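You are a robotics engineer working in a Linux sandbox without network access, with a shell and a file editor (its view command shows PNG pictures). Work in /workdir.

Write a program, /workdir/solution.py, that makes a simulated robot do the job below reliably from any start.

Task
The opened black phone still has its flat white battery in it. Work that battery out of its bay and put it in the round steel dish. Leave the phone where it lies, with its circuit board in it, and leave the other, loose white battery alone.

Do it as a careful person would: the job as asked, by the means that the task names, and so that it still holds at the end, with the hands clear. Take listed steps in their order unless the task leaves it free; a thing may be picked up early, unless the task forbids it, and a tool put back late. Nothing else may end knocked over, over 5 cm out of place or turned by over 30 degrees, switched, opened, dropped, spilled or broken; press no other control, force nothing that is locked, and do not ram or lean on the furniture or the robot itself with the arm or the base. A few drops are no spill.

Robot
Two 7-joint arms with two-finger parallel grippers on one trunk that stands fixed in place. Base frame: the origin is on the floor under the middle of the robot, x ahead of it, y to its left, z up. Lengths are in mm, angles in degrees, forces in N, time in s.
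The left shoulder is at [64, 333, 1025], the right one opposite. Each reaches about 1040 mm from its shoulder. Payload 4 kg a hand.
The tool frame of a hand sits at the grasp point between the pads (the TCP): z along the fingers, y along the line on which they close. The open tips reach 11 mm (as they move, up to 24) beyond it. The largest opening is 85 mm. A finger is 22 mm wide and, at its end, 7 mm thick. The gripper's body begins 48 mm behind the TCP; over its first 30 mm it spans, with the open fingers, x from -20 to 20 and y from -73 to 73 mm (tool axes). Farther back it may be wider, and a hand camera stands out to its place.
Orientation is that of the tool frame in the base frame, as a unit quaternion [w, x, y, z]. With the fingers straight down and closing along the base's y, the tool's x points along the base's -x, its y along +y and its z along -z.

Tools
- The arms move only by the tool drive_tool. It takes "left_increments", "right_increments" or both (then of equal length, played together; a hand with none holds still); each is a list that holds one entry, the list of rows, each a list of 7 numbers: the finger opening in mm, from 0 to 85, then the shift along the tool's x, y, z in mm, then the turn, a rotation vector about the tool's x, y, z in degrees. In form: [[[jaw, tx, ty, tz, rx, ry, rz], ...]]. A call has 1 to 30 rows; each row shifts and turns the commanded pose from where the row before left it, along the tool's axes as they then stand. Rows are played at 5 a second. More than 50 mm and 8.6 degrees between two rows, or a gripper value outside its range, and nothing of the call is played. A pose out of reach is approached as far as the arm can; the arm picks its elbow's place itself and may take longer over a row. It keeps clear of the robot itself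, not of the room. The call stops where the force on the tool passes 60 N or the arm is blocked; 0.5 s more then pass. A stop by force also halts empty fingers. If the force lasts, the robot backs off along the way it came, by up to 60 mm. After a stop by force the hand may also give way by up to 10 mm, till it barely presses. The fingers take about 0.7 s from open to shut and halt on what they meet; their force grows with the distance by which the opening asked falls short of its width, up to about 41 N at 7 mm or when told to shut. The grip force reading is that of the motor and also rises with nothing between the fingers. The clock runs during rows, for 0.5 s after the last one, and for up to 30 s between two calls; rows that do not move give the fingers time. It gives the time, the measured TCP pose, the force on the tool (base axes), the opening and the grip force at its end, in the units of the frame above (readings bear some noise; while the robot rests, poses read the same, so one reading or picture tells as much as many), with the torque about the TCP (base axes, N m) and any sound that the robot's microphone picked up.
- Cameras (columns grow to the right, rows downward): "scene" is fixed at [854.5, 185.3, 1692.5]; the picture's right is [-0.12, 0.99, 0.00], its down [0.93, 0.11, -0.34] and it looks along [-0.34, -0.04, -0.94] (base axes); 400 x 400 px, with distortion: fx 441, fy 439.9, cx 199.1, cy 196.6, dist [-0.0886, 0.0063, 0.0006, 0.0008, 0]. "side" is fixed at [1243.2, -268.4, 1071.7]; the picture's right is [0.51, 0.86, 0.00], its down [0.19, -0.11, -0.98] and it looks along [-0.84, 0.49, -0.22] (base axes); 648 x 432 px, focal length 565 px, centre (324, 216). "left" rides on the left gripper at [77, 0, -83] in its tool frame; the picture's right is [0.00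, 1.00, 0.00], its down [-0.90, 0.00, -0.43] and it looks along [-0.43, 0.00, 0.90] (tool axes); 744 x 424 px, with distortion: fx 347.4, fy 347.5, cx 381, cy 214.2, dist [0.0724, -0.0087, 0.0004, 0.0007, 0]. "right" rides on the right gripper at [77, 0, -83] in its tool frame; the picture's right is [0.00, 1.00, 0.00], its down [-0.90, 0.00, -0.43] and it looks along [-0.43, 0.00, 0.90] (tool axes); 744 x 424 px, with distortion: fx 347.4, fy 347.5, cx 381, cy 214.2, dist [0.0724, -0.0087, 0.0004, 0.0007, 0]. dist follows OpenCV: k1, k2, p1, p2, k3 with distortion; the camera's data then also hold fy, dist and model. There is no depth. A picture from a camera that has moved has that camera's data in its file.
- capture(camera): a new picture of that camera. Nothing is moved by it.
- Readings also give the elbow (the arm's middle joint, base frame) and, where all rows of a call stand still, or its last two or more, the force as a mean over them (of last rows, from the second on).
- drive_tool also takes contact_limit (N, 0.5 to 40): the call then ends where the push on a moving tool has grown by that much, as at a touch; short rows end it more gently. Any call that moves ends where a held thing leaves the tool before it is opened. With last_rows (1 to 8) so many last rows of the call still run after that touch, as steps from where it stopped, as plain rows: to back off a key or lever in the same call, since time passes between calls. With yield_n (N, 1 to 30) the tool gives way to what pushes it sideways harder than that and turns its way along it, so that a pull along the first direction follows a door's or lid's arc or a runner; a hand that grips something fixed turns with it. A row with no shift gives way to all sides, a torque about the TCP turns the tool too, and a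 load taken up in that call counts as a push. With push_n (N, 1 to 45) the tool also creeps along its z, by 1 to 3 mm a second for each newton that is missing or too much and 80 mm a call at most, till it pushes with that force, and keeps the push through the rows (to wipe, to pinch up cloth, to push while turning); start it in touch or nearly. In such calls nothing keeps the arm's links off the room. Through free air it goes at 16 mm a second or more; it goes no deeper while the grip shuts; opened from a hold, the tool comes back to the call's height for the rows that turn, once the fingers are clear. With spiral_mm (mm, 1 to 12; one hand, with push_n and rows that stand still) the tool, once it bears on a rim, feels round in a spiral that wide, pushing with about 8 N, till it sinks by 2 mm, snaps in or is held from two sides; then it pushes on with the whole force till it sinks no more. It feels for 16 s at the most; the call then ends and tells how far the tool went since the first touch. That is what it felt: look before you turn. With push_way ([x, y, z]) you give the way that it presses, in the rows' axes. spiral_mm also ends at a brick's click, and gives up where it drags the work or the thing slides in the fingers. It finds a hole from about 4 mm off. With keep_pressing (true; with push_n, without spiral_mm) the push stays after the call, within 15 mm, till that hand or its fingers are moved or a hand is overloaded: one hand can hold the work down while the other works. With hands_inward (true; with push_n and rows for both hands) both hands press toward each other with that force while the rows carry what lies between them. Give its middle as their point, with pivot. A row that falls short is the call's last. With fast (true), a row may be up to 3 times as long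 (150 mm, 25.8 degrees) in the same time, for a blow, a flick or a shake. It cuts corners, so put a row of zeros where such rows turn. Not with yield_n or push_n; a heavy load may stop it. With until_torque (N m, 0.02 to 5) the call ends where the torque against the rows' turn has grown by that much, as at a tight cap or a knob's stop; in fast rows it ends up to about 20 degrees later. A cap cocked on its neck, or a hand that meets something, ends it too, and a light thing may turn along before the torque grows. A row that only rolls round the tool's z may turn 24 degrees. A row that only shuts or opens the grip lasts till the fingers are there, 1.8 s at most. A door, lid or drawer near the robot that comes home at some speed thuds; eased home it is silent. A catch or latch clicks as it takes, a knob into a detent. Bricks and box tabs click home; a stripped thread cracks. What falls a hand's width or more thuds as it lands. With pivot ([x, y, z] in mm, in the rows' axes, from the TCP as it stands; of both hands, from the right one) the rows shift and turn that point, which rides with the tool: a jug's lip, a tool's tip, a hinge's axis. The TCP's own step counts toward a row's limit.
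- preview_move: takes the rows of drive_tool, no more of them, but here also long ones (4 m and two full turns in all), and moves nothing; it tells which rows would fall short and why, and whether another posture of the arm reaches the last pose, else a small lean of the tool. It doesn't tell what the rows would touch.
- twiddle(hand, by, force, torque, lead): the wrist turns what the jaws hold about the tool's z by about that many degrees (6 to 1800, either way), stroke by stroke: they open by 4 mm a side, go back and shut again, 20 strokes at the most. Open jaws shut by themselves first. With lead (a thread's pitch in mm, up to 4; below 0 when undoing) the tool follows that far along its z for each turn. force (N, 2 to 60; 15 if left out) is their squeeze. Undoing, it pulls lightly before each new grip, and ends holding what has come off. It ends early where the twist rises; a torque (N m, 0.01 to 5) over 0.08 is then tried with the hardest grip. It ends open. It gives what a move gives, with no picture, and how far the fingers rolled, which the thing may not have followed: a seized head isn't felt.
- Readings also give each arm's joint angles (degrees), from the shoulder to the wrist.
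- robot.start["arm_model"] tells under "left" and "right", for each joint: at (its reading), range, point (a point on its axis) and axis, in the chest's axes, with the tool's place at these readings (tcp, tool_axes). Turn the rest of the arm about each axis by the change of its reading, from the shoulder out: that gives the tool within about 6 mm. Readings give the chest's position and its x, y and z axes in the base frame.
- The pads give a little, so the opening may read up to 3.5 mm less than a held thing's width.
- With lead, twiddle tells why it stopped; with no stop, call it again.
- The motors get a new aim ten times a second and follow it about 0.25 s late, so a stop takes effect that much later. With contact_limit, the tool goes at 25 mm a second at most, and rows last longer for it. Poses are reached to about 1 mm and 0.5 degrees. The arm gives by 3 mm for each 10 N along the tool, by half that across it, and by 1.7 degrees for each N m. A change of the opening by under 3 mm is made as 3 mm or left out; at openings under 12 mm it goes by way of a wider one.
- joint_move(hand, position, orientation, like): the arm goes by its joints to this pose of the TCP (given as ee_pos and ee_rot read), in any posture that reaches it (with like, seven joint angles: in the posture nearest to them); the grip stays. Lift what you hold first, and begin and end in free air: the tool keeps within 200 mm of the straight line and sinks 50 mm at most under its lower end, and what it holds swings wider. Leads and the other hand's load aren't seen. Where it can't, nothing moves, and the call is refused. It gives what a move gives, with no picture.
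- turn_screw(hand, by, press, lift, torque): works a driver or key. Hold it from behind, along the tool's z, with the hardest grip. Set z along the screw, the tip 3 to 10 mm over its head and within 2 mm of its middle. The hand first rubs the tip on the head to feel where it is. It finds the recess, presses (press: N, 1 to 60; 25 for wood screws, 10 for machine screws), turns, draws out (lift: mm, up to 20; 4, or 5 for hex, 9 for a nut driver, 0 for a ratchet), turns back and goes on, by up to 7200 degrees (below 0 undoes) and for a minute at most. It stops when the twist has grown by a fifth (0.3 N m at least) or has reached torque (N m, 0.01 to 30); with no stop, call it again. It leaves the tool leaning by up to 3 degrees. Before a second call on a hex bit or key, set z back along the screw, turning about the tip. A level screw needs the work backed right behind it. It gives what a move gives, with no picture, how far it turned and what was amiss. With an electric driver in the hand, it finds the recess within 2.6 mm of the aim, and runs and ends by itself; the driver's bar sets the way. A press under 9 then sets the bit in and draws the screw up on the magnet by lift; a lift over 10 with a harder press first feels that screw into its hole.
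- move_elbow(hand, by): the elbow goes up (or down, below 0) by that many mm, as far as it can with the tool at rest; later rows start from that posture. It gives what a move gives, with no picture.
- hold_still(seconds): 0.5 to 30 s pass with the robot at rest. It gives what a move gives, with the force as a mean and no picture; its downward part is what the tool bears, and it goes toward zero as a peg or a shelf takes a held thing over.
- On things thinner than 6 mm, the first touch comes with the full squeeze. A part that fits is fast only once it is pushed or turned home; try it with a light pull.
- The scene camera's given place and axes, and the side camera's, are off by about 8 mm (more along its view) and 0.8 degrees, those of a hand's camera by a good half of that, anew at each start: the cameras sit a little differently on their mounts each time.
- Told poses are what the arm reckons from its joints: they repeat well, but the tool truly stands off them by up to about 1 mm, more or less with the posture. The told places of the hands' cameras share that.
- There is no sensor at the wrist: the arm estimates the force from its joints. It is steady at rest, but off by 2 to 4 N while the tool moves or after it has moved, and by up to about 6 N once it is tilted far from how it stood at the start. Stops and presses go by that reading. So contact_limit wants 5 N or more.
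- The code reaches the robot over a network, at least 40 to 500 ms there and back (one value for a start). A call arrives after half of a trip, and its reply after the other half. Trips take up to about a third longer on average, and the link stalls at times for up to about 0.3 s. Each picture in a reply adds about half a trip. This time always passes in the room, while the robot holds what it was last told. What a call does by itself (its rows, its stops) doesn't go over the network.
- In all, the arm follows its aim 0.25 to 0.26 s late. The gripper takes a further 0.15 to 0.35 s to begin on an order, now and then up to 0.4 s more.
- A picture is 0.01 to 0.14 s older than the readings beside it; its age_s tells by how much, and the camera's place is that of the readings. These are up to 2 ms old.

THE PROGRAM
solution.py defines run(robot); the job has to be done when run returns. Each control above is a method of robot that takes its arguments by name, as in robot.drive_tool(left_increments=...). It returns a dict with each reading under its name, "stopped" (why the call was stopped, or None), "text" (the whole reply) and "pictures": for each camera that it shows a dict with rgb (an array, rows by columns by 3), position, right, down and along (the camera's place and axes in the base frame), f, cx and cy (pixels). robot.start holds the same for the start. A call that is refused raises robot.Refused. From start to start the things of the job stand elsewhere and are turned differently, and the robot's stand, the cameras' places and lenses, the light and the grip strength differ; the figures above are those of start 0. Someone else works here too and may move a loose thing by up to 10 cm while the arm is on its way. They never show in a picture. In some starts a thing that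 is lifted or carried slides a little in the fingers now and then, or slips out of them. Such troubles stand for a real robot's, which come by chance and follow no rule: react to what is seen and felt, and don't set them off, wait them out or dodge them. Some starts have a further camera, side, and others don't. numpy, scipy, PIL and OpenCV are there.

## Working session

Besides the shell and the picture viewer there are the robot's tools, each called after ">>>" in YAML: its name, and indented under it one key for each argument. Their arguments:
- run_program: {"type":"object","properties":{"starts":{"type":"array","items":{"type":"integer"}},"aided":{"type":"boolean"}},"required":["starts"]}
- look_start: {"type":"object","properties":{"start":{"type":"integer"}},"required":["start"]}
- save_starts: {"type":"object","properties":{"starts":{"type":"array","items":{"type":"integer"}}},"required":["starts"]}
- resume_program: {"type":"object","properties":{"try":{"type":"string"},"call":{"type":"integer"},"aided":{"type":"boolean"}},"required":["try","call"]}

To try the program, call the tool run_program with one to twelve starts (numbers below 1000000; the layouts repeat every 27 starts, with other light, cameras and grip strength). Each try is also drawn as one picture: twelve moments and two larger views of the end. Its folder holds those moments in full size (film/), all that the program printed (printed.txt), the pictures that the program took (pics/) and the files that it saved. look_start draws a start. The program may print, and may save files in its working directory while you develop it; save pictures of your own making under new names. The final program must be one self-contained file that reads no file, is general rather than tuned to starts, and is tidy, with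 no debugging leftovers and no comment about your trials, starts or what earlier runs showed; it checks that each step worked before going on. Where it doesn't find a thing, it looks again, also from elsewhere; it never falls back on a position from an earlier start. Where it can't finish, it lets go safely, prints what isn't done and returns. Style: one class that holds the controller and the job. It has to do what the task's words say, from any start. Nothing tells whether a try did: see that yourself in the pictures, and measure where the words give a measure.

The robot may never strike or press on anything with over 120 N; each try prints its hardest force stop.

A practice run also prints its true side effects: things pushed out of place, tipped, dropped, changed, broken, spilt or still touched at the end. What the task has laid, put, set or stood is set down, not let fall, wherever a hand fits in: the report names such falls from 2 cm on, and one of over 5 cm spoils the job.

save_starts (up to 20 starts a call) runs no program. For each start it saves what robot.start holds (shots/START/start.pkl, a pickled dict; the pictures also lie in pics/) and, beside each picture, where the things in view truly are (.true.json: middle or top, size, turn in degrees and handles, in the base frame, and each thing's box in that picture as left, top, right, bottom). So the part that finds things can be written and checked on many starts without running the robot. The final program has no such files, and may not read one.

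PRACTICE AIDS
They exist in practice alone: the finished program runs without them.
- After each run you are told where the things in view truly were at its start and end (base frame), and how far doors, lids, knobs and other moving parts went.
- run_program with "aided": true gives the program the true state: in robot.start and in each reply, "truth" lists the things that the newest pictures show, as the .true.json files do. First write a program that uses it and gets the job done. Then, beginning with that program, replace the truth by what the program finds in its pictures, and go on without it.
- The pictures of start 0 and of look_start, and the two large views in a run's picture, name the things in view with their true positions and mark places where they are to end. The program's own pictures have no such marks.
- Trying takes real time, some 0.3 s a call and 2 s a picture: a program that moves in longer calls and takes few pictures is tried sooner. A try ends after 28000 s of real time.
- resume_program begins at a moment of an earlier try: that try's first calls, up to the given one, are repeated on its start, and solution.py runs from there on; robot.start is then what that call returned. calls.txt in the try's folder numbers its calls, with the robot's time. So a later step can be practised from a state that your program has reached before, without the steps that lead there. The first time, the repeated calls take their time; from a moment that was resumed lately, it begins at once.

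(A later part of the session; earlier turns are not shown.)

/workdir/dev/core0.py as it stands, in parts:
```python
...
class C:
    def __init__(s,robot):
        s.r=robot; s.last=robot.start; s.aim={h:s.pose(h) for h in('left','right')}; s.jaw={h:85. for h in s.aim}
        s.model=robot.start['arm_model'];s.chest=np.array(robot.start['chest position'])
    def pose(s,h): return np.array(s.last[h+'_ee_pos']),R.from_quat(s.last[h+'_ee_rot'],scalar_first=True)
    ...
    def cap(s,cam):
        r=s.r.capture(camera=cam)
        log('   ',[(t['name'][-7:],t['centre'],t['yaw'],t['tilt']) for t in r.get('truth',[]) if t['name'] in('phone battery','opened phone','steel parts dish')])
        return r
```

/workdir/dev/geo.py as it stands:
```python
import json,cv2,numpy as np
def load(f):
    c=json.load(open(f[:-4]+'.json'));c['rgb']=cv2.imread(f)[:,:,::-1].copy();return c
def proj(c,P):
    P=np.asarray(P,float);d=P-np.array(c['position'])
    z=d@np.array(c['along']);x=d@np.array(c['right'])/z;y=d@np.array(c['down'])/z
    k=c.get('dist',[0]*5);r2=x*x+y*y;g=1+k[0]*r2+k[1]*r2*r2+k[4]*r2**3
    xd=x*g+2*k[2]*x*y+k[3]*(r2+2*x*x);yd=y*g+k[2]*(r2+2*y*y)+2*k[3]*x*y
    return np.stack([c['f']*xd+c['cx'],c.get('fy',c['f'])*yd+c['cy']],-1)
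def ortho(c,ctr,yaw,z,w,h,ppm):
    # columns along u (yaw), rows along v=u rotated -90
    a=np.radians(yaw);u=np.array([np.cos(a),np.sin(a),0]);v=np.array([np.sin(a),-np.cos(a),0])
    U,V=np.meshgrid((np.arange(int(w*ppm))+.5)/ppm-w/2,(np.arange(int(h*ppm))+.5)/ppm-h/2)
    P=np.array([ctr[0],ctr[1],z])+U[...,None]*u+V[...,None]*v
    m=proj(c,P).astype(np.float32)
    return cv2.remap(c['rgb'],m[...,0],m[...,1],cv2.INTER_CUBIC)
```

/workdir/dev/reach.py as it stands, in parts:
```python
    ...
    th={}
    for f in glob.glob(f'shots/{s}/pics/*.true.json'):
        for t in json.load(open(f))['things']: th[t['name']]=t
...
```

View /workdir/view/m1.png

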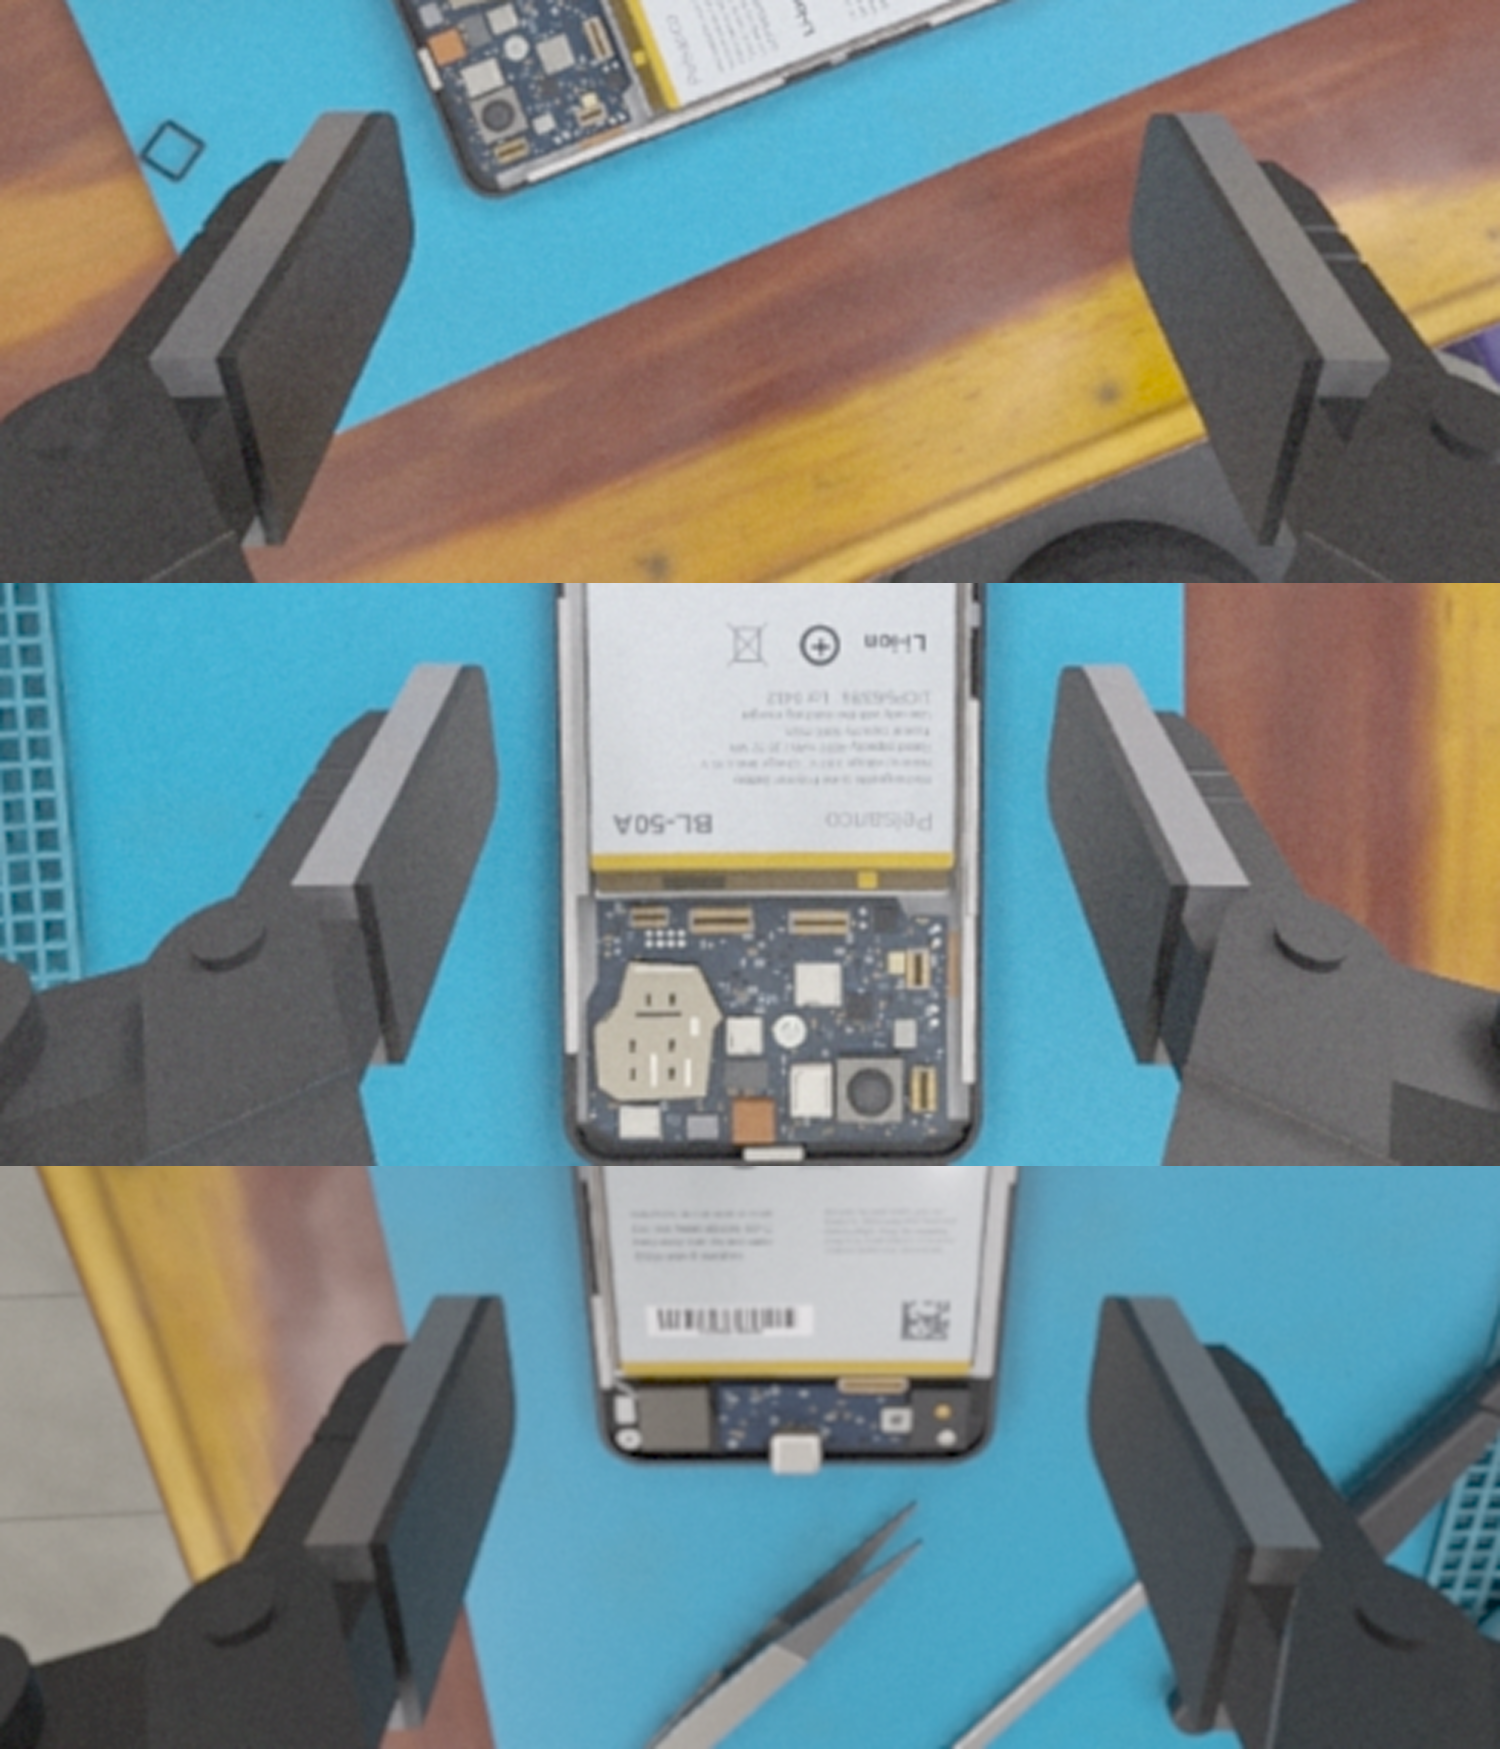

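```bash
cd /workdir && cat > dev/f2.py <<'E'
import sys;sys.path.insert(0,'dev')
from geo import *
import pickle,glob,re
from scipy.spatial.transform import Rotation as R
from scipy.optimize import least_squares
from scipy.ndimage import map_coordinates
np.set_printoptions(suppress=True,precision=2,linewidth=200)
POS=np.array([77,0,-83.]);AX=np.array([[0,1,0],[-.9028,0,-.43],[-.43,0,.9028]])
def reach(g): return float(np.interp(g,[0,20,40,55,64,70,85],[24.1,24.0,22.4,20.1,18.3,16.6,11]))
EDGES=[((-7,0,0),(7,0,0)),((10.5,1.5,.5),(10.5,6,.5)),((11,7,3),(11,7,35)),((11,1.5,3),(11,1.5,35)),((11,2,37.5),(11,6.5,37.5)),((-11,0,5),(-11,0,35))]
N=[12,6,16,16,6,16]
def model(gap,E=EDGES):
    P=[];T=[];K=[]
    for s in(-1,1):
        for k,((a,b),n) in enumerate(zip(E,N)):
            q=np.linspace(a,b,n);P.append(np.c_[q[:,0],s*(gap/2+q[:,1]),reach(gap)-q[:,2]]);T.append(np.tile(P[-1][-1]-P[-1][0],(n,1)));K+=[k]*n
    T=np.vstack(T)
    return np.vstack(P),T/np.linalg.norm(T,axis=1)[:,None],np.array(K)
def cam(c,m):
    A=R.from_rotvec(m[3:],degrees=True).apply(AX);return dict(c,position=POS+m[:3],right=A[0],down=A[1],along=A[2])
def grads(rgb,s=1.):
    im=cv2.GaussianBlur(np.sqrt(rgb.astype(np.float32)),(0,0),s)
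    return cv2.Sobel(im,-1,1,0)/8,cv2.Sobel(im,-1,0,1)/8
def samp(im,p):
    sh=p.shape[:-1];p=p.reshape(-1,sh[-1],2).astype(np.float32)
    return cv2.remap(im,p[...,0],p[...,1],cv2.INTER_LINEAR).reshape(*sh,-1)
def fit(c,gap,E=EDGES):
    P,T,K=model(gap,E);c0=cam(c,np.zeros(6))
    t=proj(c0,P+T)-proj(c0,P);n=t[:,::-1]*[1,-1];n/=np.linalg.norm(n,axis=1)[:,None]
    def ev(g,p): return np.linalg.norm(samp(g[0],p)*n[:,:1]+samp(g[1],p)*n[:,1:],axis=-1)
    g=grads(c['rgb'],1.5);a=np.arange(-10,10.1,1);G=np.stack(np.meshgrid(a,a,a),-1).reshape(-1,3)
    sc=np.sqrt(ev(g,proj(c0,P-G[:,None]))).mean(1);m=np.r_[G[sc.argmax()],0,0,0]
    g=grads(c['rgb'],.8)
    for w in(4,2.5,2):
        o=np.arange(-w,w+.01,.25);p=proj(cam(c,m),P);e=ev(g,p+o[:,None,None]*n)
        k=e.argmax(0);q=p+o[k][:,None]*n;wt=np.minimum(1,e.max(0)/.4)*((k>0)&(k<len(o)-1))
        f=lambda m:np.r_[wt*((proj(cam(c,m),P)-q)*n).sum(1),m[3:]*2]
        m=least_squares(f,m,loss='soft_l1',f_scale=.5).x
    return m,sc.max(),(P,n,q,wt,K)
if __name__=='__main__':
    ims=[];data=[]
    for s in(0,2,9,13,19,20,25):
        gaps={'000':85.1,'009':68.4,'011':68.4}
        for f in sorted(glob.glob(f'runs/012_start{s}/pics/*_[lr]*.png'),key=lambda f:(f[-6],f)):
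            c=load(f);gap=gaps.get(f.split('/')[-1][:3],85.15)
            m,sc,(P,n,q,wt,K)=fit(c,gap);r=((proj(cam(c,m),P)-q)*n).sum(1)*np.where(np.arange(len(P))<len(P)//2,1,-1)
            print(s,f.split('/')[-1],gap,m,'%.2f'%sc,np.array([np.median(r[K==k]) for k in range(6)]))
            if s in(0,19) and f.split('/')[-1][:3] in('004','009'):
                im=cv2.resize((255*(c['rgb']/255.)**.6).astype(np.uint8),None,fx=3,fy=3,interpolation=cv2.INTER_CUBIC)
                for p in proj(cam(c,m),P): cv2.circle(im,tuple(np.round((p+.5)*3-.5).astype(int)),1,(255,0,0),-1)
                ims.append(im[700:1200,450:1850])
    cv2.imwrite('view/m1.png',np.vstack(ims[:3])[:,:,::-1])
E
python dev/f2.py
```

```text
0 000_left.png 85.1 [ 0.23  0.31 -8.17 -0.19  0.63 -0.21] 1.05 [-0.09 -2.28 -0.76  0.29  0.35  0.57]
0 004_left.png 85.15 [-0.31  0.11 -8.7  -0.2   1.09 -0.33] 1.02 [ 0.08 -2.27 -0.57  0.45  0.17  0.73]
0 006_left.png 85.15 [ 0.57  0.5  -7.85 -0.16  0.43 -0.13] 0.98 [ 0.03 -1.82 -0.78  0.24  0.37  0.55]
0 009_left.png 68.4 [-0.08  0.25 -8.5  -0.22  0.98 -0.23] 1.16 [ 0.18 -1.31 -0.55  0.44  0.01  0.5 ]
0 011_left.png 68.4 [-0.18  0.31 -8.63 -0.21  1.07 -0.2 ] 1.01 [ 1.43 -1.09 -0.42  0.53  0.06  0.5 ]
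0 016_left.png 85.15 [ 0.36  0.33 -8.19 -0.14  0.6  -0.28] 0.97 [-0.   -2.68 -0.6   0.44  0.15  0.63]
0 018_left.png 85.15 [ 0.21  0.13 -8.33 -0.18  0.73 -0.34] 0.90 [ 0.15 -2.   -0.66  0.42  0.23  0.54]
0 000_right.png 85.1 [ 2.49  3.11 -1.91 -0.    0.25 -0.13] 1.01 [-0.06 -2.4  -0.74  0.24  0.12  0.53]
2 000_left.png 85.1 [ 1.1  -1.35 -0.31  0.28  0.06 -0.33] 1.09 [-0.29 -1.24 -1.01  0.28  0.21  0.47]
2 004_left.png 85.15 [ 1.05 -1.42 -0.5   0.23  0.18 -0.36] 1.02 [-0.19 -2.67 -0.85  0.4   0.21  0.42]
2 006_left.png 85.15 [ 1.18 -1.2  -0.36  0.32  0.05 -0.28] 0.99 [-0.05 -2.17 -1.03  0.34  0.17  0.47]
2 009_left.png 68.4 [-0.06 -1.35 -1.55  0.22  1.18 -0.29] 1.04 [ 0.27 -1.52 -0.45  0.56  0.23  0.38]
2 011_left.png 68.4 [ 0.84 -0.9  -0.51  0.15  0.46  0.05] 0.96 [ 0.49 -1.33 -0.75  0.45  0.59  0.51]
2 016_left.png 85.15 [ 0.56 -1.   -0.91  0.32  0.6  -0.16] 0.98 [-0.01 -1.64 -0.78  0.45  0.07  0.5 ]
2 018_left.png 85.15 [ 0.69 -0.93 -0.81  0.36  0.49 -0.15] 0.96 [ 0.04 -1.85 -0.74  0.5   0.03  0.49]
2 000_right.png 85.1 [ 1.18  2.45  0.14  0.13 -0.01  0.76] 1.03 [-0.32 -0.54 -0.84 -0.02  0.24  0.72]
9 000_left.png 85.1 [ 1.42  4.2   0.51 -0.08  0.69 -0.17] 0.80 [-0.22 -1.91 -1.06  0.3   0.1   0.54]
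9 018_left.png 85.15 [ 1.31  4.32  0.32 -0.01  0.86 -0.14] 0.89 [-0.12 -2.8  -0.9   0.39  0.15  0.49]
9 020_left.png 85.15 [ 1.37  4.33  0.39  0.02  0.8  -0.16] 0.87 [-0.2  -2.5  -0.82  0.34  0.09  0.45]
9 000_right.png 85.1 [-5.09  2.32  1.06 -0.18  0.41  0.03] 0.81 [-0.12 -2.7  -0.82  0.31  0.27  0.52]
9 004_right.png 85.15 [-4.93  2.13  1.15 -0.22  0.32 -0.04] 0.92 [-0.06 -1.33 -0.91  0.36 -0.02  0.5 ]
9 006_right.png 85.15 [-4.92  1.97  1.21 -0.25  0.28 -0.12] 0.91 [-0.13 -3.05 -1.    0.21  0.27  0.61]
9 009_right.png 68.4 [-6.3   2.28 -0.02 -0.18  1.52  0.01] 0.95 [ 0.29 -1.37 -0.29  0.71  0.25  0.7 ]
9 011_right.png 68.4 [-6.79  2.51 -0.21 -0.05  1.85  0.04] 0.83 [ 0.44 -1.04 -0.34  0.63  0.33  0.54]
13 000_left.png 85.1 [ 0.83 -4.1  -1.19 -0.35  1.18  0.  ] 0.87 [ 0.08 -1.89 -0.57  0.45  0.21  0.94]
13 018_left.png 85.15 [ 1.45 -3.93 -0.73 -0.32  0.7   0.07] 0.84 [-0.13 -2.45 -0.77  0.28  0.24  0.67]
13 020_left.png 85.15 [ 1.28 -3.75 -0.99 -0.26  0.87  0.13] 0.85 [-0.   -1.88 -0.57  0.25  0.16  0.81]
13 000_right.png 85.1 [-4.81  0.2  -0.75  0.01  0.22 -0.07] 0.94 [-0.07 -2.25 -0.86  0.33  0.06  0.49]
13 004_right.png 85.15 [-4.74  0.19 -0.68  0.04  0.19 -0.1 ] 1.00 [-0.15 -2.1  -1.05  0.31  0.05  0.45]
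13 006_right.png 85.15 [-4.74  0.12 -0.69  0.01  0.2  -0.13] 0.97 [-0.06 -2.84 -0.91  0.27  0.1   0.39]
13 009_right.png 68.4 [-6.25  0.11 -1.99  0.02  1.54 -0.15] 1.01 [ 0.32 -1.25 -0.48  0.78  0.26  0.51]
13 011_right.png 68.4 [-4.03  0.25  1.25  0.04 -0.05 -0.07] 0.90 [ 1.25 -0.35 -0.7   0.7   0.03  0.54]
19 000_left.png 85.1 [ 7.17  0.8  -7.79 -0.31  0.97 -0.18] 0.88 [ 0.   -2.46 -0.68  0.44  0.19  0.43]
19 018_left.png 85.15 [ 7.37  1.31 -7.69 -0.2   0.86  0.01] 0.88 [ 0.1  -2.19 -0.65  0.45  0.18  0.51]
19 020_left.png 85.15 [ 7.8   1.18 -7.26 -0.22  0.49 -0.04] 0.86 [-0.02 -2.03 -0.79  0.2   0.14  0.49]
19 000_right.png 85.1 [ 2.44 -2.23 -1.82  0.11  0.53  0.03] 0.86 [-0.18 -1.97 -0.75  0.2   0.18  0.71]
19 004_right.png 85.15 [ 2.34 -2.14 -1.97  0.09  0.66  0.11] 0.88 [-0.24 -1.87 -0.69  0.23  0.16  0.59]
19 006_right.png 85.15 [ 2.38 -2.33 -1.86  0.06  0.59  0.01] 0.88 [-0.22 -1.82 -0.9   0.17  0.01  0.75]
19 009_right.png 68.4 [ 2.61 -2.45 -1.94  0.05  0.57 -0.04] 0.90 [-0.26 -2.   -0.7   0.26 -0.03  0.53]
19 011_right.png 68.4 [ 2.18 -2.4  -1.35 -0.02  0.97  0.05] 0.79 [ 0.5  -0.6  -0.44  0.49  1.7   0.68]
20 000_left.png 85.1 [ 2.88 -4.98 -2.86  0.46  0.11 -0.1 ] 0.91 [-0.21 -2.65 -0.92  0.28  0.18  0.57]
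20 004_left.png 85.15 [ 2.93 -4.96 -2.88  0.48  0.12 -0.12] 0.93 [-0.2  -2.99 -0.93  0.34  0.29  0.41]
20 006_left.png 85.15 [ 2.97 -4.8  -2.86  0.53  0.09 -0.07] 0.92 [-0.01 -2.16 -0.84  0.38  0.17  0.5 ]
20 009_left.png 68.4 [ 1.43 -4.9  -4.21  0.47  1.37 -0.08] 0.95 [ 0.25 -1.23 -0.46  0.54  0.26  0.53]
20 011_left.png 68.4 [ 2.16 -4.78 -3.68  0.5   0.83 -0.04] 0.90 [ 0.24 -1.92 -0.58  0.45  0.2   0.45]
20 016_left.png 85.15 [ 2.89 -4.77 -2.97  0.53  0.18 -0.06] 0.87 [-0.02 -2.75 -0.82  0.41  0.25  0.48]
20 018_left.png 85.15 [ 2.96 -4.93 -2.89  0.49  0.11 -0.1 ] 0.84 [-0.   -2.8  -0.86  0.4   0.19  0.45]
20 000_right.png 85.1 [ 3.84 -0.51 -9.45 -0.58  0.13  0.5 ] 0.88 [ 0.02 -1.9  -0.71  0.24  0.15  0.58]
25 000_left.png 85.1 [ 5.79 -1.63 -8.27 -0.12  0.78 -0.1 ] 0.99 [-0.2  -2.03 -0.55  0.1   0.22  0.49]
25 018_left.png 85.15 [ 5.81 -1.06 -8.44  0.01  0.82  0.15] 1.02 [-0.07 -1.98 -0.59  0.14  0.14  0.73]
25 020_left.png 85.15 [ 5.9  -0.89 -8.38  0.04  0.76  0.23] 1.02 [-0.13 -2.3  -0.5   0.17  0.25  0.57]
25 000_right.png 85.1 [-0.18  3.57 -5.39 -0.04  0.62 -0.05] 1.01 [-0.16 -2.95 -0.76  0.38  0.18  0.32]
25 004_right.png 85.15 [-0.03  3.25 -5.3  -0.15  0.52 -0.13] 1.01 [-0.08 -2.86 -0.84  0.34  0.23  0.26]
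25 006_right.png 85.15 [ 0.61  2.61 -4.99 -0.4   0.08 -0.33] 1.02 [ 0.09 -1.9  -0.9   0.31 -0.05  0.53]
25 009_right.png 68.4 [-1.75  3.36 -6.67 -0.12  1.88 -0.09] 1.08 [ 0.25 -0.96 -0.5   0.65  0.19  0.55]
25 011_right.png 68.4 [-1.14  3.08 -6.4  -0.25  1.5  -0.17] 1.02 [ 0.54 -1.51 -0.44  0.55  0.02  0.52]
```

View /workdir/view/m1.png

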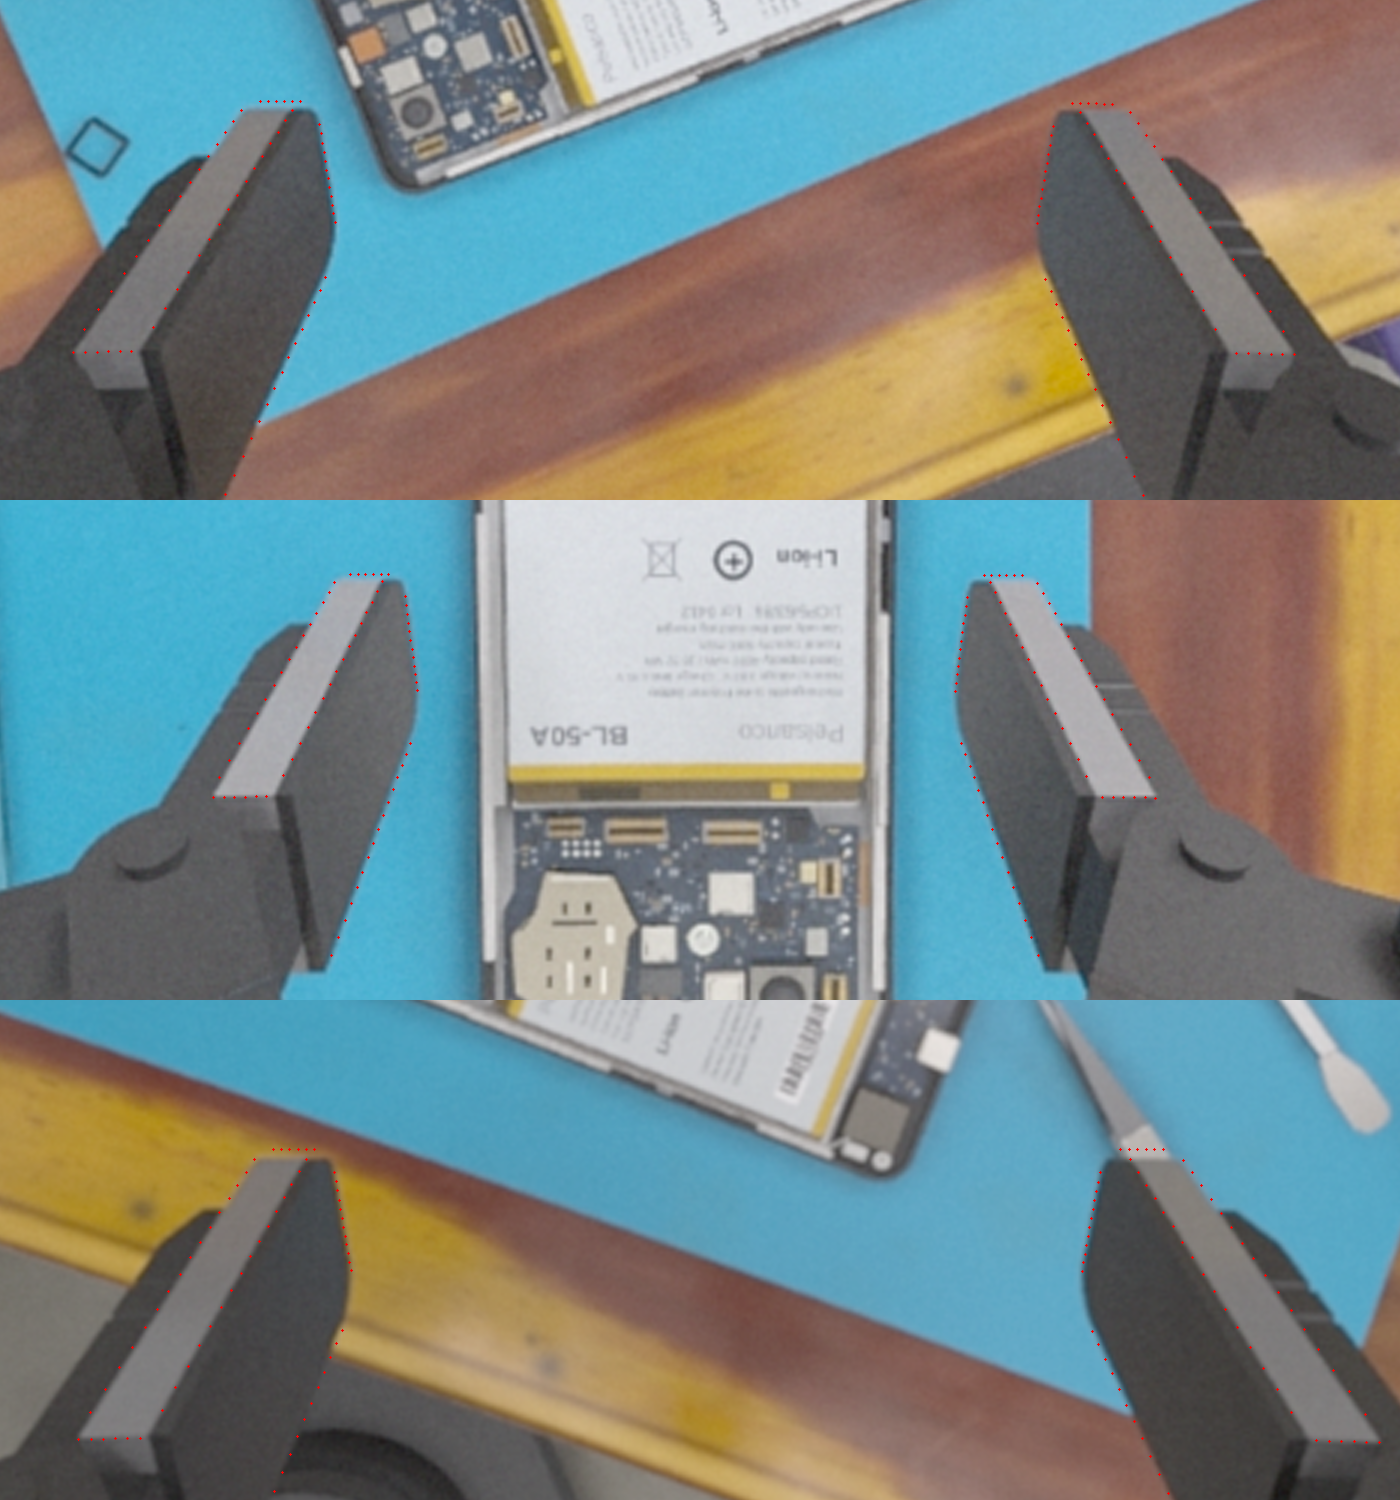

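```bash
cd /workdir && cat > dev/f3.py <<'E'
import sys;sys.path.insert(0,'dev')
from f2 import *
def EE(v): return [((-6,0,0),(7,0,0)),((10,2,v[0]),(10,6,v[0])),((11,v[1],4),(11,v[1],35)),((11,v[2],4),(11,v[2],35)),((11,2.5,v[3]),(11,6.5,v[3])),((-11,v[4],5),(-11,v[4],35))]
v=np.array([1.,7.3,1.5,37.5,0.])
pics=[]
for s in range(27):
    d=pickle.load(open(f'shots/{s}/start.pkl','rb'))
    for h in('left','right'): pics.append((d['pictures'][h],d[h+'_finger_gap']))
for it in range(2):
    F=[fit(c,g,EE(v)) for c,g in pics]
    def f(x):
        v=x[:5];out=[]
        for i,((c,g),(m,sc,(P,n,q,wt,K))) in enumerate(zip(pics,F)):
            m=x[5+6*i:11+6*i];out+= [wt*((proj(cam(c,m),model(g,EE(v))[0])-q)*n).sum(1),m[3:]*2]
        return np.concatenate(out)
    from scipy.sparse import lil_matrix
    L=len(F[0][2][0])+3;S=lil_matrix((L*54,5+6*54));S[:,:5]=1
    for i in range(54): S[i*L:(i+1)*L,5+6*i:11+6*i]=1
    r=least_squares(f,np.r_[v,np.concatenate([a[0] for a in F])],jac_sparsity=S,loss='soft_l1',f_scale=.5,max_nfev=15)
    v=r.x[:5];M=r.x[5:].reshape(-1,6);print(v,M.mean(0),M.std(0),np.median(abs(r.fun)))
print(np.c_[M,[a[1] for a in F]])
E
python dev/f3.py
```

```text
[ 1.88  6.6   1.45 37.44  0.06] [ 0.08  0.13 -1.03 -0.07  0.05 -0.06] [3.95 2.62 5.07 0.28 0.3  0.33] 0.1604641178789349
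[ 1.82  6.61  1.48 37.39  0.08] [ 0.12  0.1  -1.01 -0.07  0.06 -0.08] [3.93 2.63 5.04 0.28 0.26 0.31] 0.2073023961826017
[[  0.87  -0.14  -7.55  -0.27   0.1   -0.41   1.1 ]
 [  2.98   2.83  -1.31  -0.07  -0.21  -0.22   1.06]
 [ -2.04   0.5    2.32  -0.26   0.     0.41   1.15]
 [  0.89   2.13   7.91   0.32  -0.    -0.34   0.92]
 [  1.1   -1.63  -0.02   0.21  -0.04  -0.44   1.18]
 [  0.88   1.4    0.21  -0.11   0.14   0.33   1.09]
 [ -1.59  -2.63   3.95   0.36  -0.16  -0.1    1.08]
 [ -1.16  -0.44  -0.24  -0.4   -0.23   0.24   0.99]
 [  0.48   5.05  -7.81   0.39   0.06  -0.1    0.92]
 [  7.29  -0.18  -2.12  -0.01  -0.27  -0.28   0.94]
 [ -2.68   2.79   3.06   0.31   0.06   0.11   1.  ]
 [ -3.59   2.67  -0.47   0.06  -0.05  -0.03   1.06]
 [  0.36   0.52   0.16  -0.2    0.51   0.07   1.13]
 [  3.79  -3.89  -4.48  -0.05  -0.05   0.21   1.03]
 [  0.56  -1.52  -3.54  -0.07   0.37  -0.66   1.14]
 [ -0.36   0.13   4.47   0.19   0.33  -0.27   0.86]
 [  8.94   2.9   -7.66   0.23   0.45   0.21   1.1 ]
 [  1.41  -2.02 -11.44   0.4    0.27  -0.64   0.95]
 [  1.66   4.47   0.87  -0.01   0.46  -0.06   0.86]
 [ -4.52   2.04   1.65  -0.26  -0.1   -0.08   0.87]
 [ -1.95  -1.13   4.7   -0.09   0.33  -0.4    1.04]
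 [ -5.74  -2.91   8.33  -0.55  -0.22   0.39   1.  ]
 [  1.79   3.14  -5.58  -0.39   0.18   0.     1.01]
 [ -3.37  -0.93  -0.76  -0.01   0.33  -0.51   1.09]
 [ -1.07   4.87  -3.62  -0.44   0.19   0.1    1.1 ]
 [  0.99   0.22  -7.52  -0.08  -0.22   0.21   1.13]
 [  1.77  -3.95   0.08  -0.32   0.19   0.06   0.92]
 [ -4.7    0.06  -0.27  -0.02  -0.    -0.15   1.02]
 [ -5.69   6.39   7.34  -0.64  -0.3    0.2    0.95]
 [ -6.84  -1.4    6.48   0.21  -0.04  -0.49   1.04]
 [ -1.83  -0.72   4.69  -0.04  -0.54   0.12   0.98]
 [  0.39   0.02  -4.79   0.05  -0.22  -0.07   1.12]
 [  4.24  -4.65  -2.42  -0.06   0.1    0.25   1.05]
 [ -2.47   0.06  -1.14  -0.01  -0.3   -0.33   0.95]
 [  1.96   1.81   3.03  -0.19   0.11   0.38   0.89]
 [ -7.66  -0.67   2.57  -0.61   0.11  -0.02   1.01]
 [  4.05  -1.51   2.35   0.33  -0.42  -0.75   0.88]
 [  7.78  -0.6   -8.78   0.33   0.5    0.06   1.12]
 [  8.08   1.37  -6.7   -0.19   0.16   0.04   0.92]
 [  2.81  -2.25  -1.1    0.09   0.07   0.04   0.9 ]
 [  2.83  -4.88  -2.57   0.5    0.03  -0.09   0.99]
 [  4.05  -0.39  -8.92  -0.56  -0.16   0.54   0.89]
 [ -4.76   4.18   0.75  -0.25   0.22   0.48   0.96]
 [ -2.44   1.62  -5.01  -0.2    0.25  -0.16   1.07]
 [ -5.51  -2.99   0.61  -0.49   0.34  -0.51   0.91]
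 [ -1.89   3.34  10.98   0.31   0.22  -0.69   0.78]
 [ -5.21  -3.19  -3.67  -0.19   0.51   0.19   1.06]
 [  6.71  -4.81  -5.42  -0.04  -0.16  -0.23   1.04]
 [  1.32  -1.82   6.14  -0.3   -0.19  -0.25   1.13]
 [  1.74  -1.87  -6.18  -0.46  -0.5   -0.37   0.99]
 [  6.6   -0.74  -7.5    0.05   0.12   0.26   1.02]
 [  0.28   3.34  -4.85  -0.12   0.21  -0.11   1.05]
 [ -2.76   0.22  -6.39   0.11   0.19  -0.04   1.13]
 [ -2.36   1.03   2.72  -0.29   0.36  -0.42   1.06]]
```

>>> save_starts:
  starts: [100,101,102,103,104,105,106,107,108,109,110,111,112,113,114,115,116,117,118,119]

```text
shots/100: start.pkl, pics/000_scene.true.json, pics/000_right.true.json, pics/000_left.true.json, pics/000_side.true.json
shots/101: start.pkl, pics/000_scene.true.json, pics/000_right.true.json, pics/000_left.true.json, pics/000_side.true.json
shots/102: start.pkl, pics/000_scene.true.json, pics/000_right.true.json, pics/000_left.true.json, pics/000_side.true.json
shots/103: start.pkl, pics/000_scene.true.json, pics/000_right.true.json, pics/000_left.true.json, pics/000_side.true.json
shots/104: start.pkl, pics/000_scene.true.json, pics/000_right.true.json, pics/000_left.true.json, pics/000_side.true.json
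shots/105: start.pkl, pics/000_scene.true.json, pics/000_right.true.json, pics/000_left.true.json, pics/000_side.true.json
shots/106: start.pkl, pics/000_scene.true.json, pics/000_right.true.json, pics/000_left.true.json, pics/000_side.true.json
shots/107: start.pkl, pics/000_scene.true.json, pics/000_right.true.json, pics/000_left.true.json, pics/000_side.true.json
shots/108: start.pkl, pics/000_scene.true.json, pics/000_right.true.json, pics/000_left.true.json, pics/000_side.true.json
shots/109: start.pkl, pics/000_scene.true.json, pics/000_right.true.json, pics/000_left.true.json, pics/000_side.true.json
shots/110: start.pkl, pics/000_scene.true.json, pics/000_right.true.json, pics/000_left.true.json, pics/000_side.true.json
shots/111: start.pkl, pics/000_scene.true.json, pics/000_right.true.json, pics/000_left.true.json, pics/000_side.true.json
shots/112: start.pkl, pics/000_scene.true.json, pics/000_right.true.json, pics/000_left.true.json, pics/000_side.true.json
shots/113: start.pkl, pics/000_scene.true.json, pics/000_right.true.json, pics/000_left.true.json, pics/000_side.true.json
shots/114: start.pkl, pics/000_scene.true.json, pics/000_right.true.json, pics/000_left.true.json, pics/000_side.true.json
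shots/115: start.pkl, pics/000_scene.true.json, pics/000_right.true.json, pics/000_left.true.json, pics/000_side.true.json
shots/116: start.pkl, pics/000_scene.true.json, pics/000_right.true.json, pics/000_left.true.json, pics/000_side.true.json
shots/117: start.pkl, pics/000_scene.true.json, pics/000_right.true.json, pics/000_left.true.json, pics/000_side.true.json
shots/118: start.pkl, pics/000_scene.true.json, pics/000_right.true.json, pics/000_left.true.json, pics/000_side.true.json
shots/119: start.pkl, pics/000_scene.true.json, pics/000_right.true.json, pics/000_left.true.json, pics/000_side.true.json
```

```bash
cd /workdir && cat > dev/m3.py <<'E'
import pickle,json,glob,numpy as np,cv2,sys
ims=[]
for s in range(100,120):
    d=pickle.load(open(f'shots/{s}/start.pkl','rb'))
    th={}
    for f in glob.glob(f'shots/{s}/pics/*.true.json'):
        for t in json.load(open(f))['things']: th[t['name']]=t
    b=th.get('phone battery');D=th.get('steel parts dish')
    p=d['pictures']['scene']
    print(s,s%27,len(d['pictures']),'B',b['centre'],b['yaw'],'D',D and D['centre'],p['position'],p['f'],p['rgb'].shape,d['pictures']['left']['f'],d['pictures']['left']['rgb'].shape,d['chest position'])
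    im=cv2.resize(p['rgb'],(360,360)).copy();cv2.putText(im,str(s),(5,25),0,0.9,(255,255,0),2);ims.append(im)
cv2.imwrite('view/m1.png',np.vstack([np.hstack(ims[i*5:i*5+5]) for i in range(4)])[:,:,::-1])
E
python dev/m3.py
```

```text
100 19 4 B [673.0, -110.0, 767.0] -92.0 D [724.0, 139.0, 781.0] [ 801.  -158.8 1613.5] 430.4 (400, 400, 3) 347.4 (424, 744, 3) [-0.2, -0.1, 1024.9]
101 20 4 B [673.0, 48.0, 767.0] -92.0 D [721.0, 367.0, 781.0] [ 826.   128.3 1730.9] 398.4 (400, 400, 3) 347.4 (424, 744, 3) [0.1, 0.2, 1024.9]
102 21 4 B [723.0, -86.0, 767.0] -92.0 D [872.0, 205.0, 781.0] [ 815.   209.6 1704.9] 396.5 (400, 400, 3) 347.4 (424, 744, 3) [-0.1, -0.1, 1024.6]
103 22 4 B [652.0, -16.0, 767.0] -92.0 D [667.0, 258.0, 781.0] [ 435.4  150.3 1666. ] 453.9 (400, 400, 3) 347.4 (424, 744, 3) [0.2, -0.1, 1024.8]
104 23 4 B [638.0, -16.0, 767.0] -92.0 D [749.0, 381.0, 781.0] [ 787.3   39.8 1906.1] 440.7 (400, 400, 3) 347.4 (424, 744, 3) [-0.1, -0.0, 1024.7]
105 24 4 B [723.0, 32.0, 767.0] -92.0 D [755.0, 391.0, 781.0] [ 803.    30.4 1943.2] 329.2 (400, 400, 3) 347.4 (424, 744, 3) [-0.1, -0.1, 1024.7]
106 25 4 B [673.0, -183.0, 767.0] -92.0 D [941.0, 60.0, 781.0] [ 732.7 -113.8 1785.2] 375.5 (400, 400, 3) 347.4 (424, 744, 3) [-0.0, 0.0, 1024.8]
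107 26 4 B [723.0, 71.0, 767.0] -92.0 D [748.0, 428.0, 781.0] [ 721.1  101.4 1748.8] 328.0 (400, 400, 3) 347.4 (424, 744, 3) [-0.0, -0.1, 1024.7]
108 0 4 B [755.0, 34.0, 767.0] -92.0 D [697.0, 360.0, 781.0] [ 784.1  103.1 1716.4] 379.5 (400, 400, 3) 347.4 (424, 744, 3) [-0.1, -0.0, 1024.6]
109 1 4 B [723.0, 59.0, 767.0] -92.0 D [710.0, 423.0, 781.0] [ 795.6 -144.  1918.9] 278.9 (400, 400, 3) 347.4 (424, 744, 3) [-0.0, 0.1, 1024.8]
110 2 4 B [673.0, 146.0, 767.0] -92.0 D [749.0, 417.0, 781.0] [ 848.9  149.  1730.3] 384.6 (400, 400, 3) 347.4 (424, 744, 3) [-0.1, 0.0, 1024.8]
111 3 4 B [673.0, -47.0, 767.0] -92.0 D [777.0, 224.0, 781.0] [ 693.6   86.5 1701.6] 429.2 (400, 400, 3) 347.4 (424, 744, 3) [-0.0, 0.1, 1024.8]
112 4 4 B [723.0, -154.0, 767.0] -92.0 D [776.0, 115.0, 781.0] [ 717.5 -112.7 1701.6] 399.9 (400, 400, 3) 347.4 (424, 744, 3) [0.1, 0.1, 1024.9]
113 5 4 B [673.0, -110.0, 767.0] -92.0 D [642.0, 233.0, 781.0] [ 817.    21.3 2026.9] 495.1 (400, 400, 3) 347.4 (424, 744, 3) [0.0, 0.2, 1024.8]
114 6 4 B [654.0, -16.0, 767.0] -92.0 D [827.0, 264.0, 781.0] [ 891.6  149.8 1707.2] 397.4 (400, 400, 3) 347.4 (424, 744, 3) [-0.0, 0.0, 1024.8]
115 7 4 B [723.0, 19.0, 767.0] -92.0 D [766.0, 362.0, 781.0] [ 975.5    5.8 2223.7] 413.2 (400, 400, 3) 347.4 (424, 744, 3) [-0.0, -0.4, 1024.7]
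116 8 4 B [723.0, -167.0, 767.0] -92.0 D [737.0, 144.0, 781.0] [ 701.3  -33.  1861.4] 361.8 (400, 400, 3) 347.4 (424, 744, 3) [-0.0, 0.1, 1024.7]
117 9 4 B [723.0, -132.0, 767.0] -92.0 D [646.0, 257.0, 781.0] [ 783.6 -125.2 1695.5] 391.0 (400, 400, 3) 347.4 (424, 744, 3) [-0.0, -0.0, 1024.9]
118 10 4 B [673.0, 102.0, 767.0] -92.0 D [687.0, 401.0, 781.0] [ 955.  -195.2 1849.3] 282.3 (400, 400, 3) 347.4 (424, 744, 3) [-0.2, -0.1, 1024.9]
119 11 4 B [773.0, -123.0, 767.0] -92.0 D [801.0, 221.0, 781.0] [ 723.7   46.9 1766.3] 389.0 (400, 400, 3) 347.4 (424, 744, 3) [-0.1, -0.0, 1025.1]
```

View /workdir/view/m1.png

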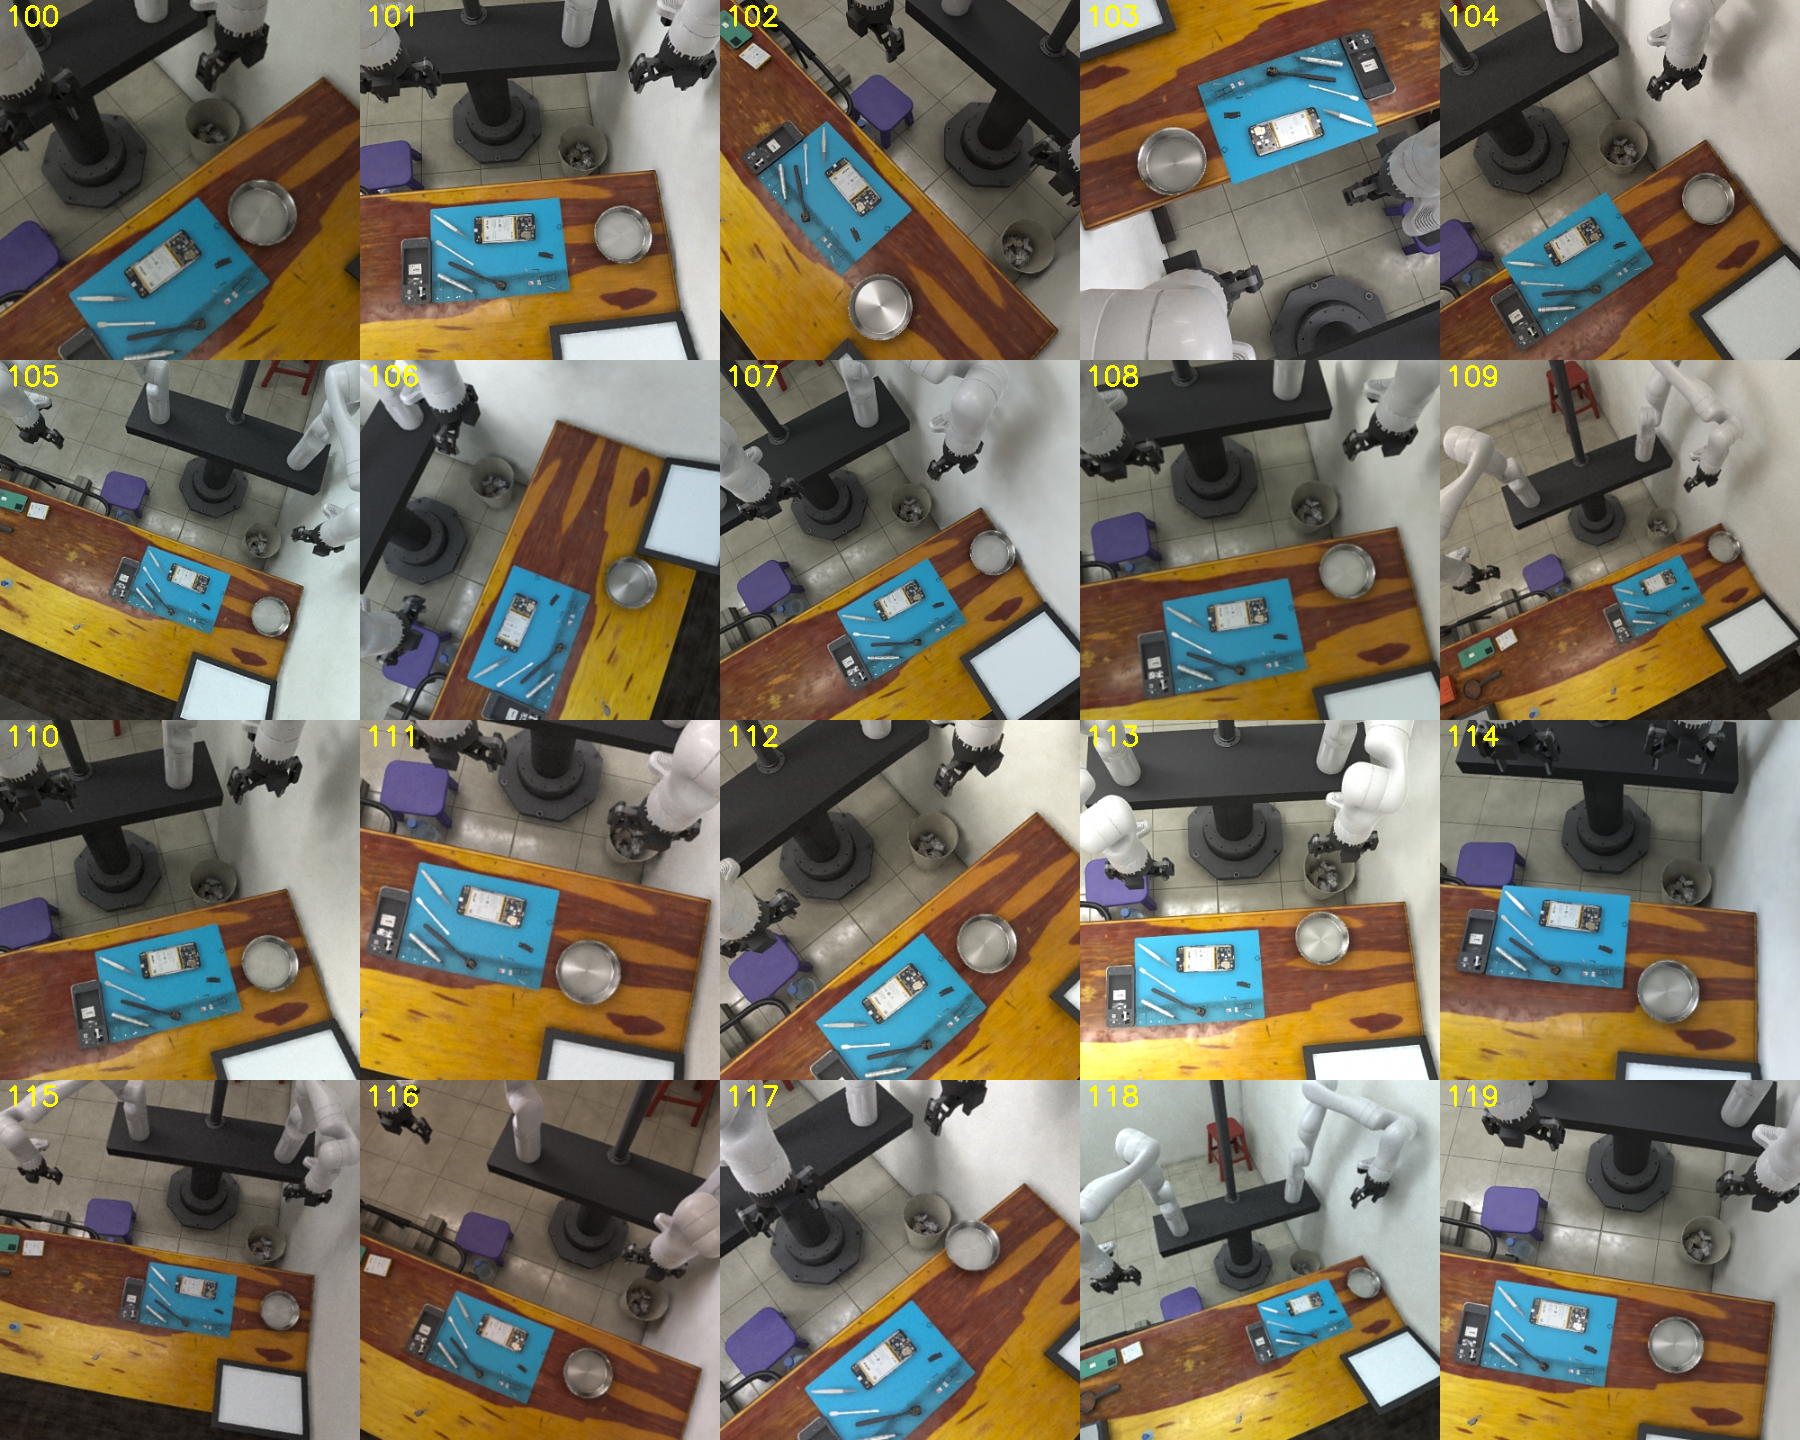

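```bash
cd /workdir && cat > dev/f4.py <<'E'
import sys;sys.path.insert(0,'dev')
from f2 import *
B={0:(755,34),2:(673,146),9:(723,-132),13:None,19:(673,-110),20:(673,48),25:(673,-183)}
ims=[]
for s in(0,9,19,25):
  for n in('009','011'):
    f=glob.glob(f'runs/012_start{s}/pics/{n}_*.png')[0];c=load(f)
    m,_,_=fit(c,68.4)
    A=np.array([c['right'],c['down'],c['along']]);Rt=A.T@AX  # tool->base
    p=np.array(c['position'])-Rt@POS;k=cam(c,m)
    c2=dict(c,position=p+Rt@k['position'],right=Rt@k['right'],down=Rt@k['down'],along=Rt@k['along'])
    im=ortho(c2,B[s],-92,769,110,90,4.2).copy()
    ims.append(im)
cv2.imwrite('view/m1.png',np.vstack([np.hstack(ims[:4]),np.hstack(ims[4:])])[:,:,::-1])
E
python dev/f4.py
```

```text
(no output)
```

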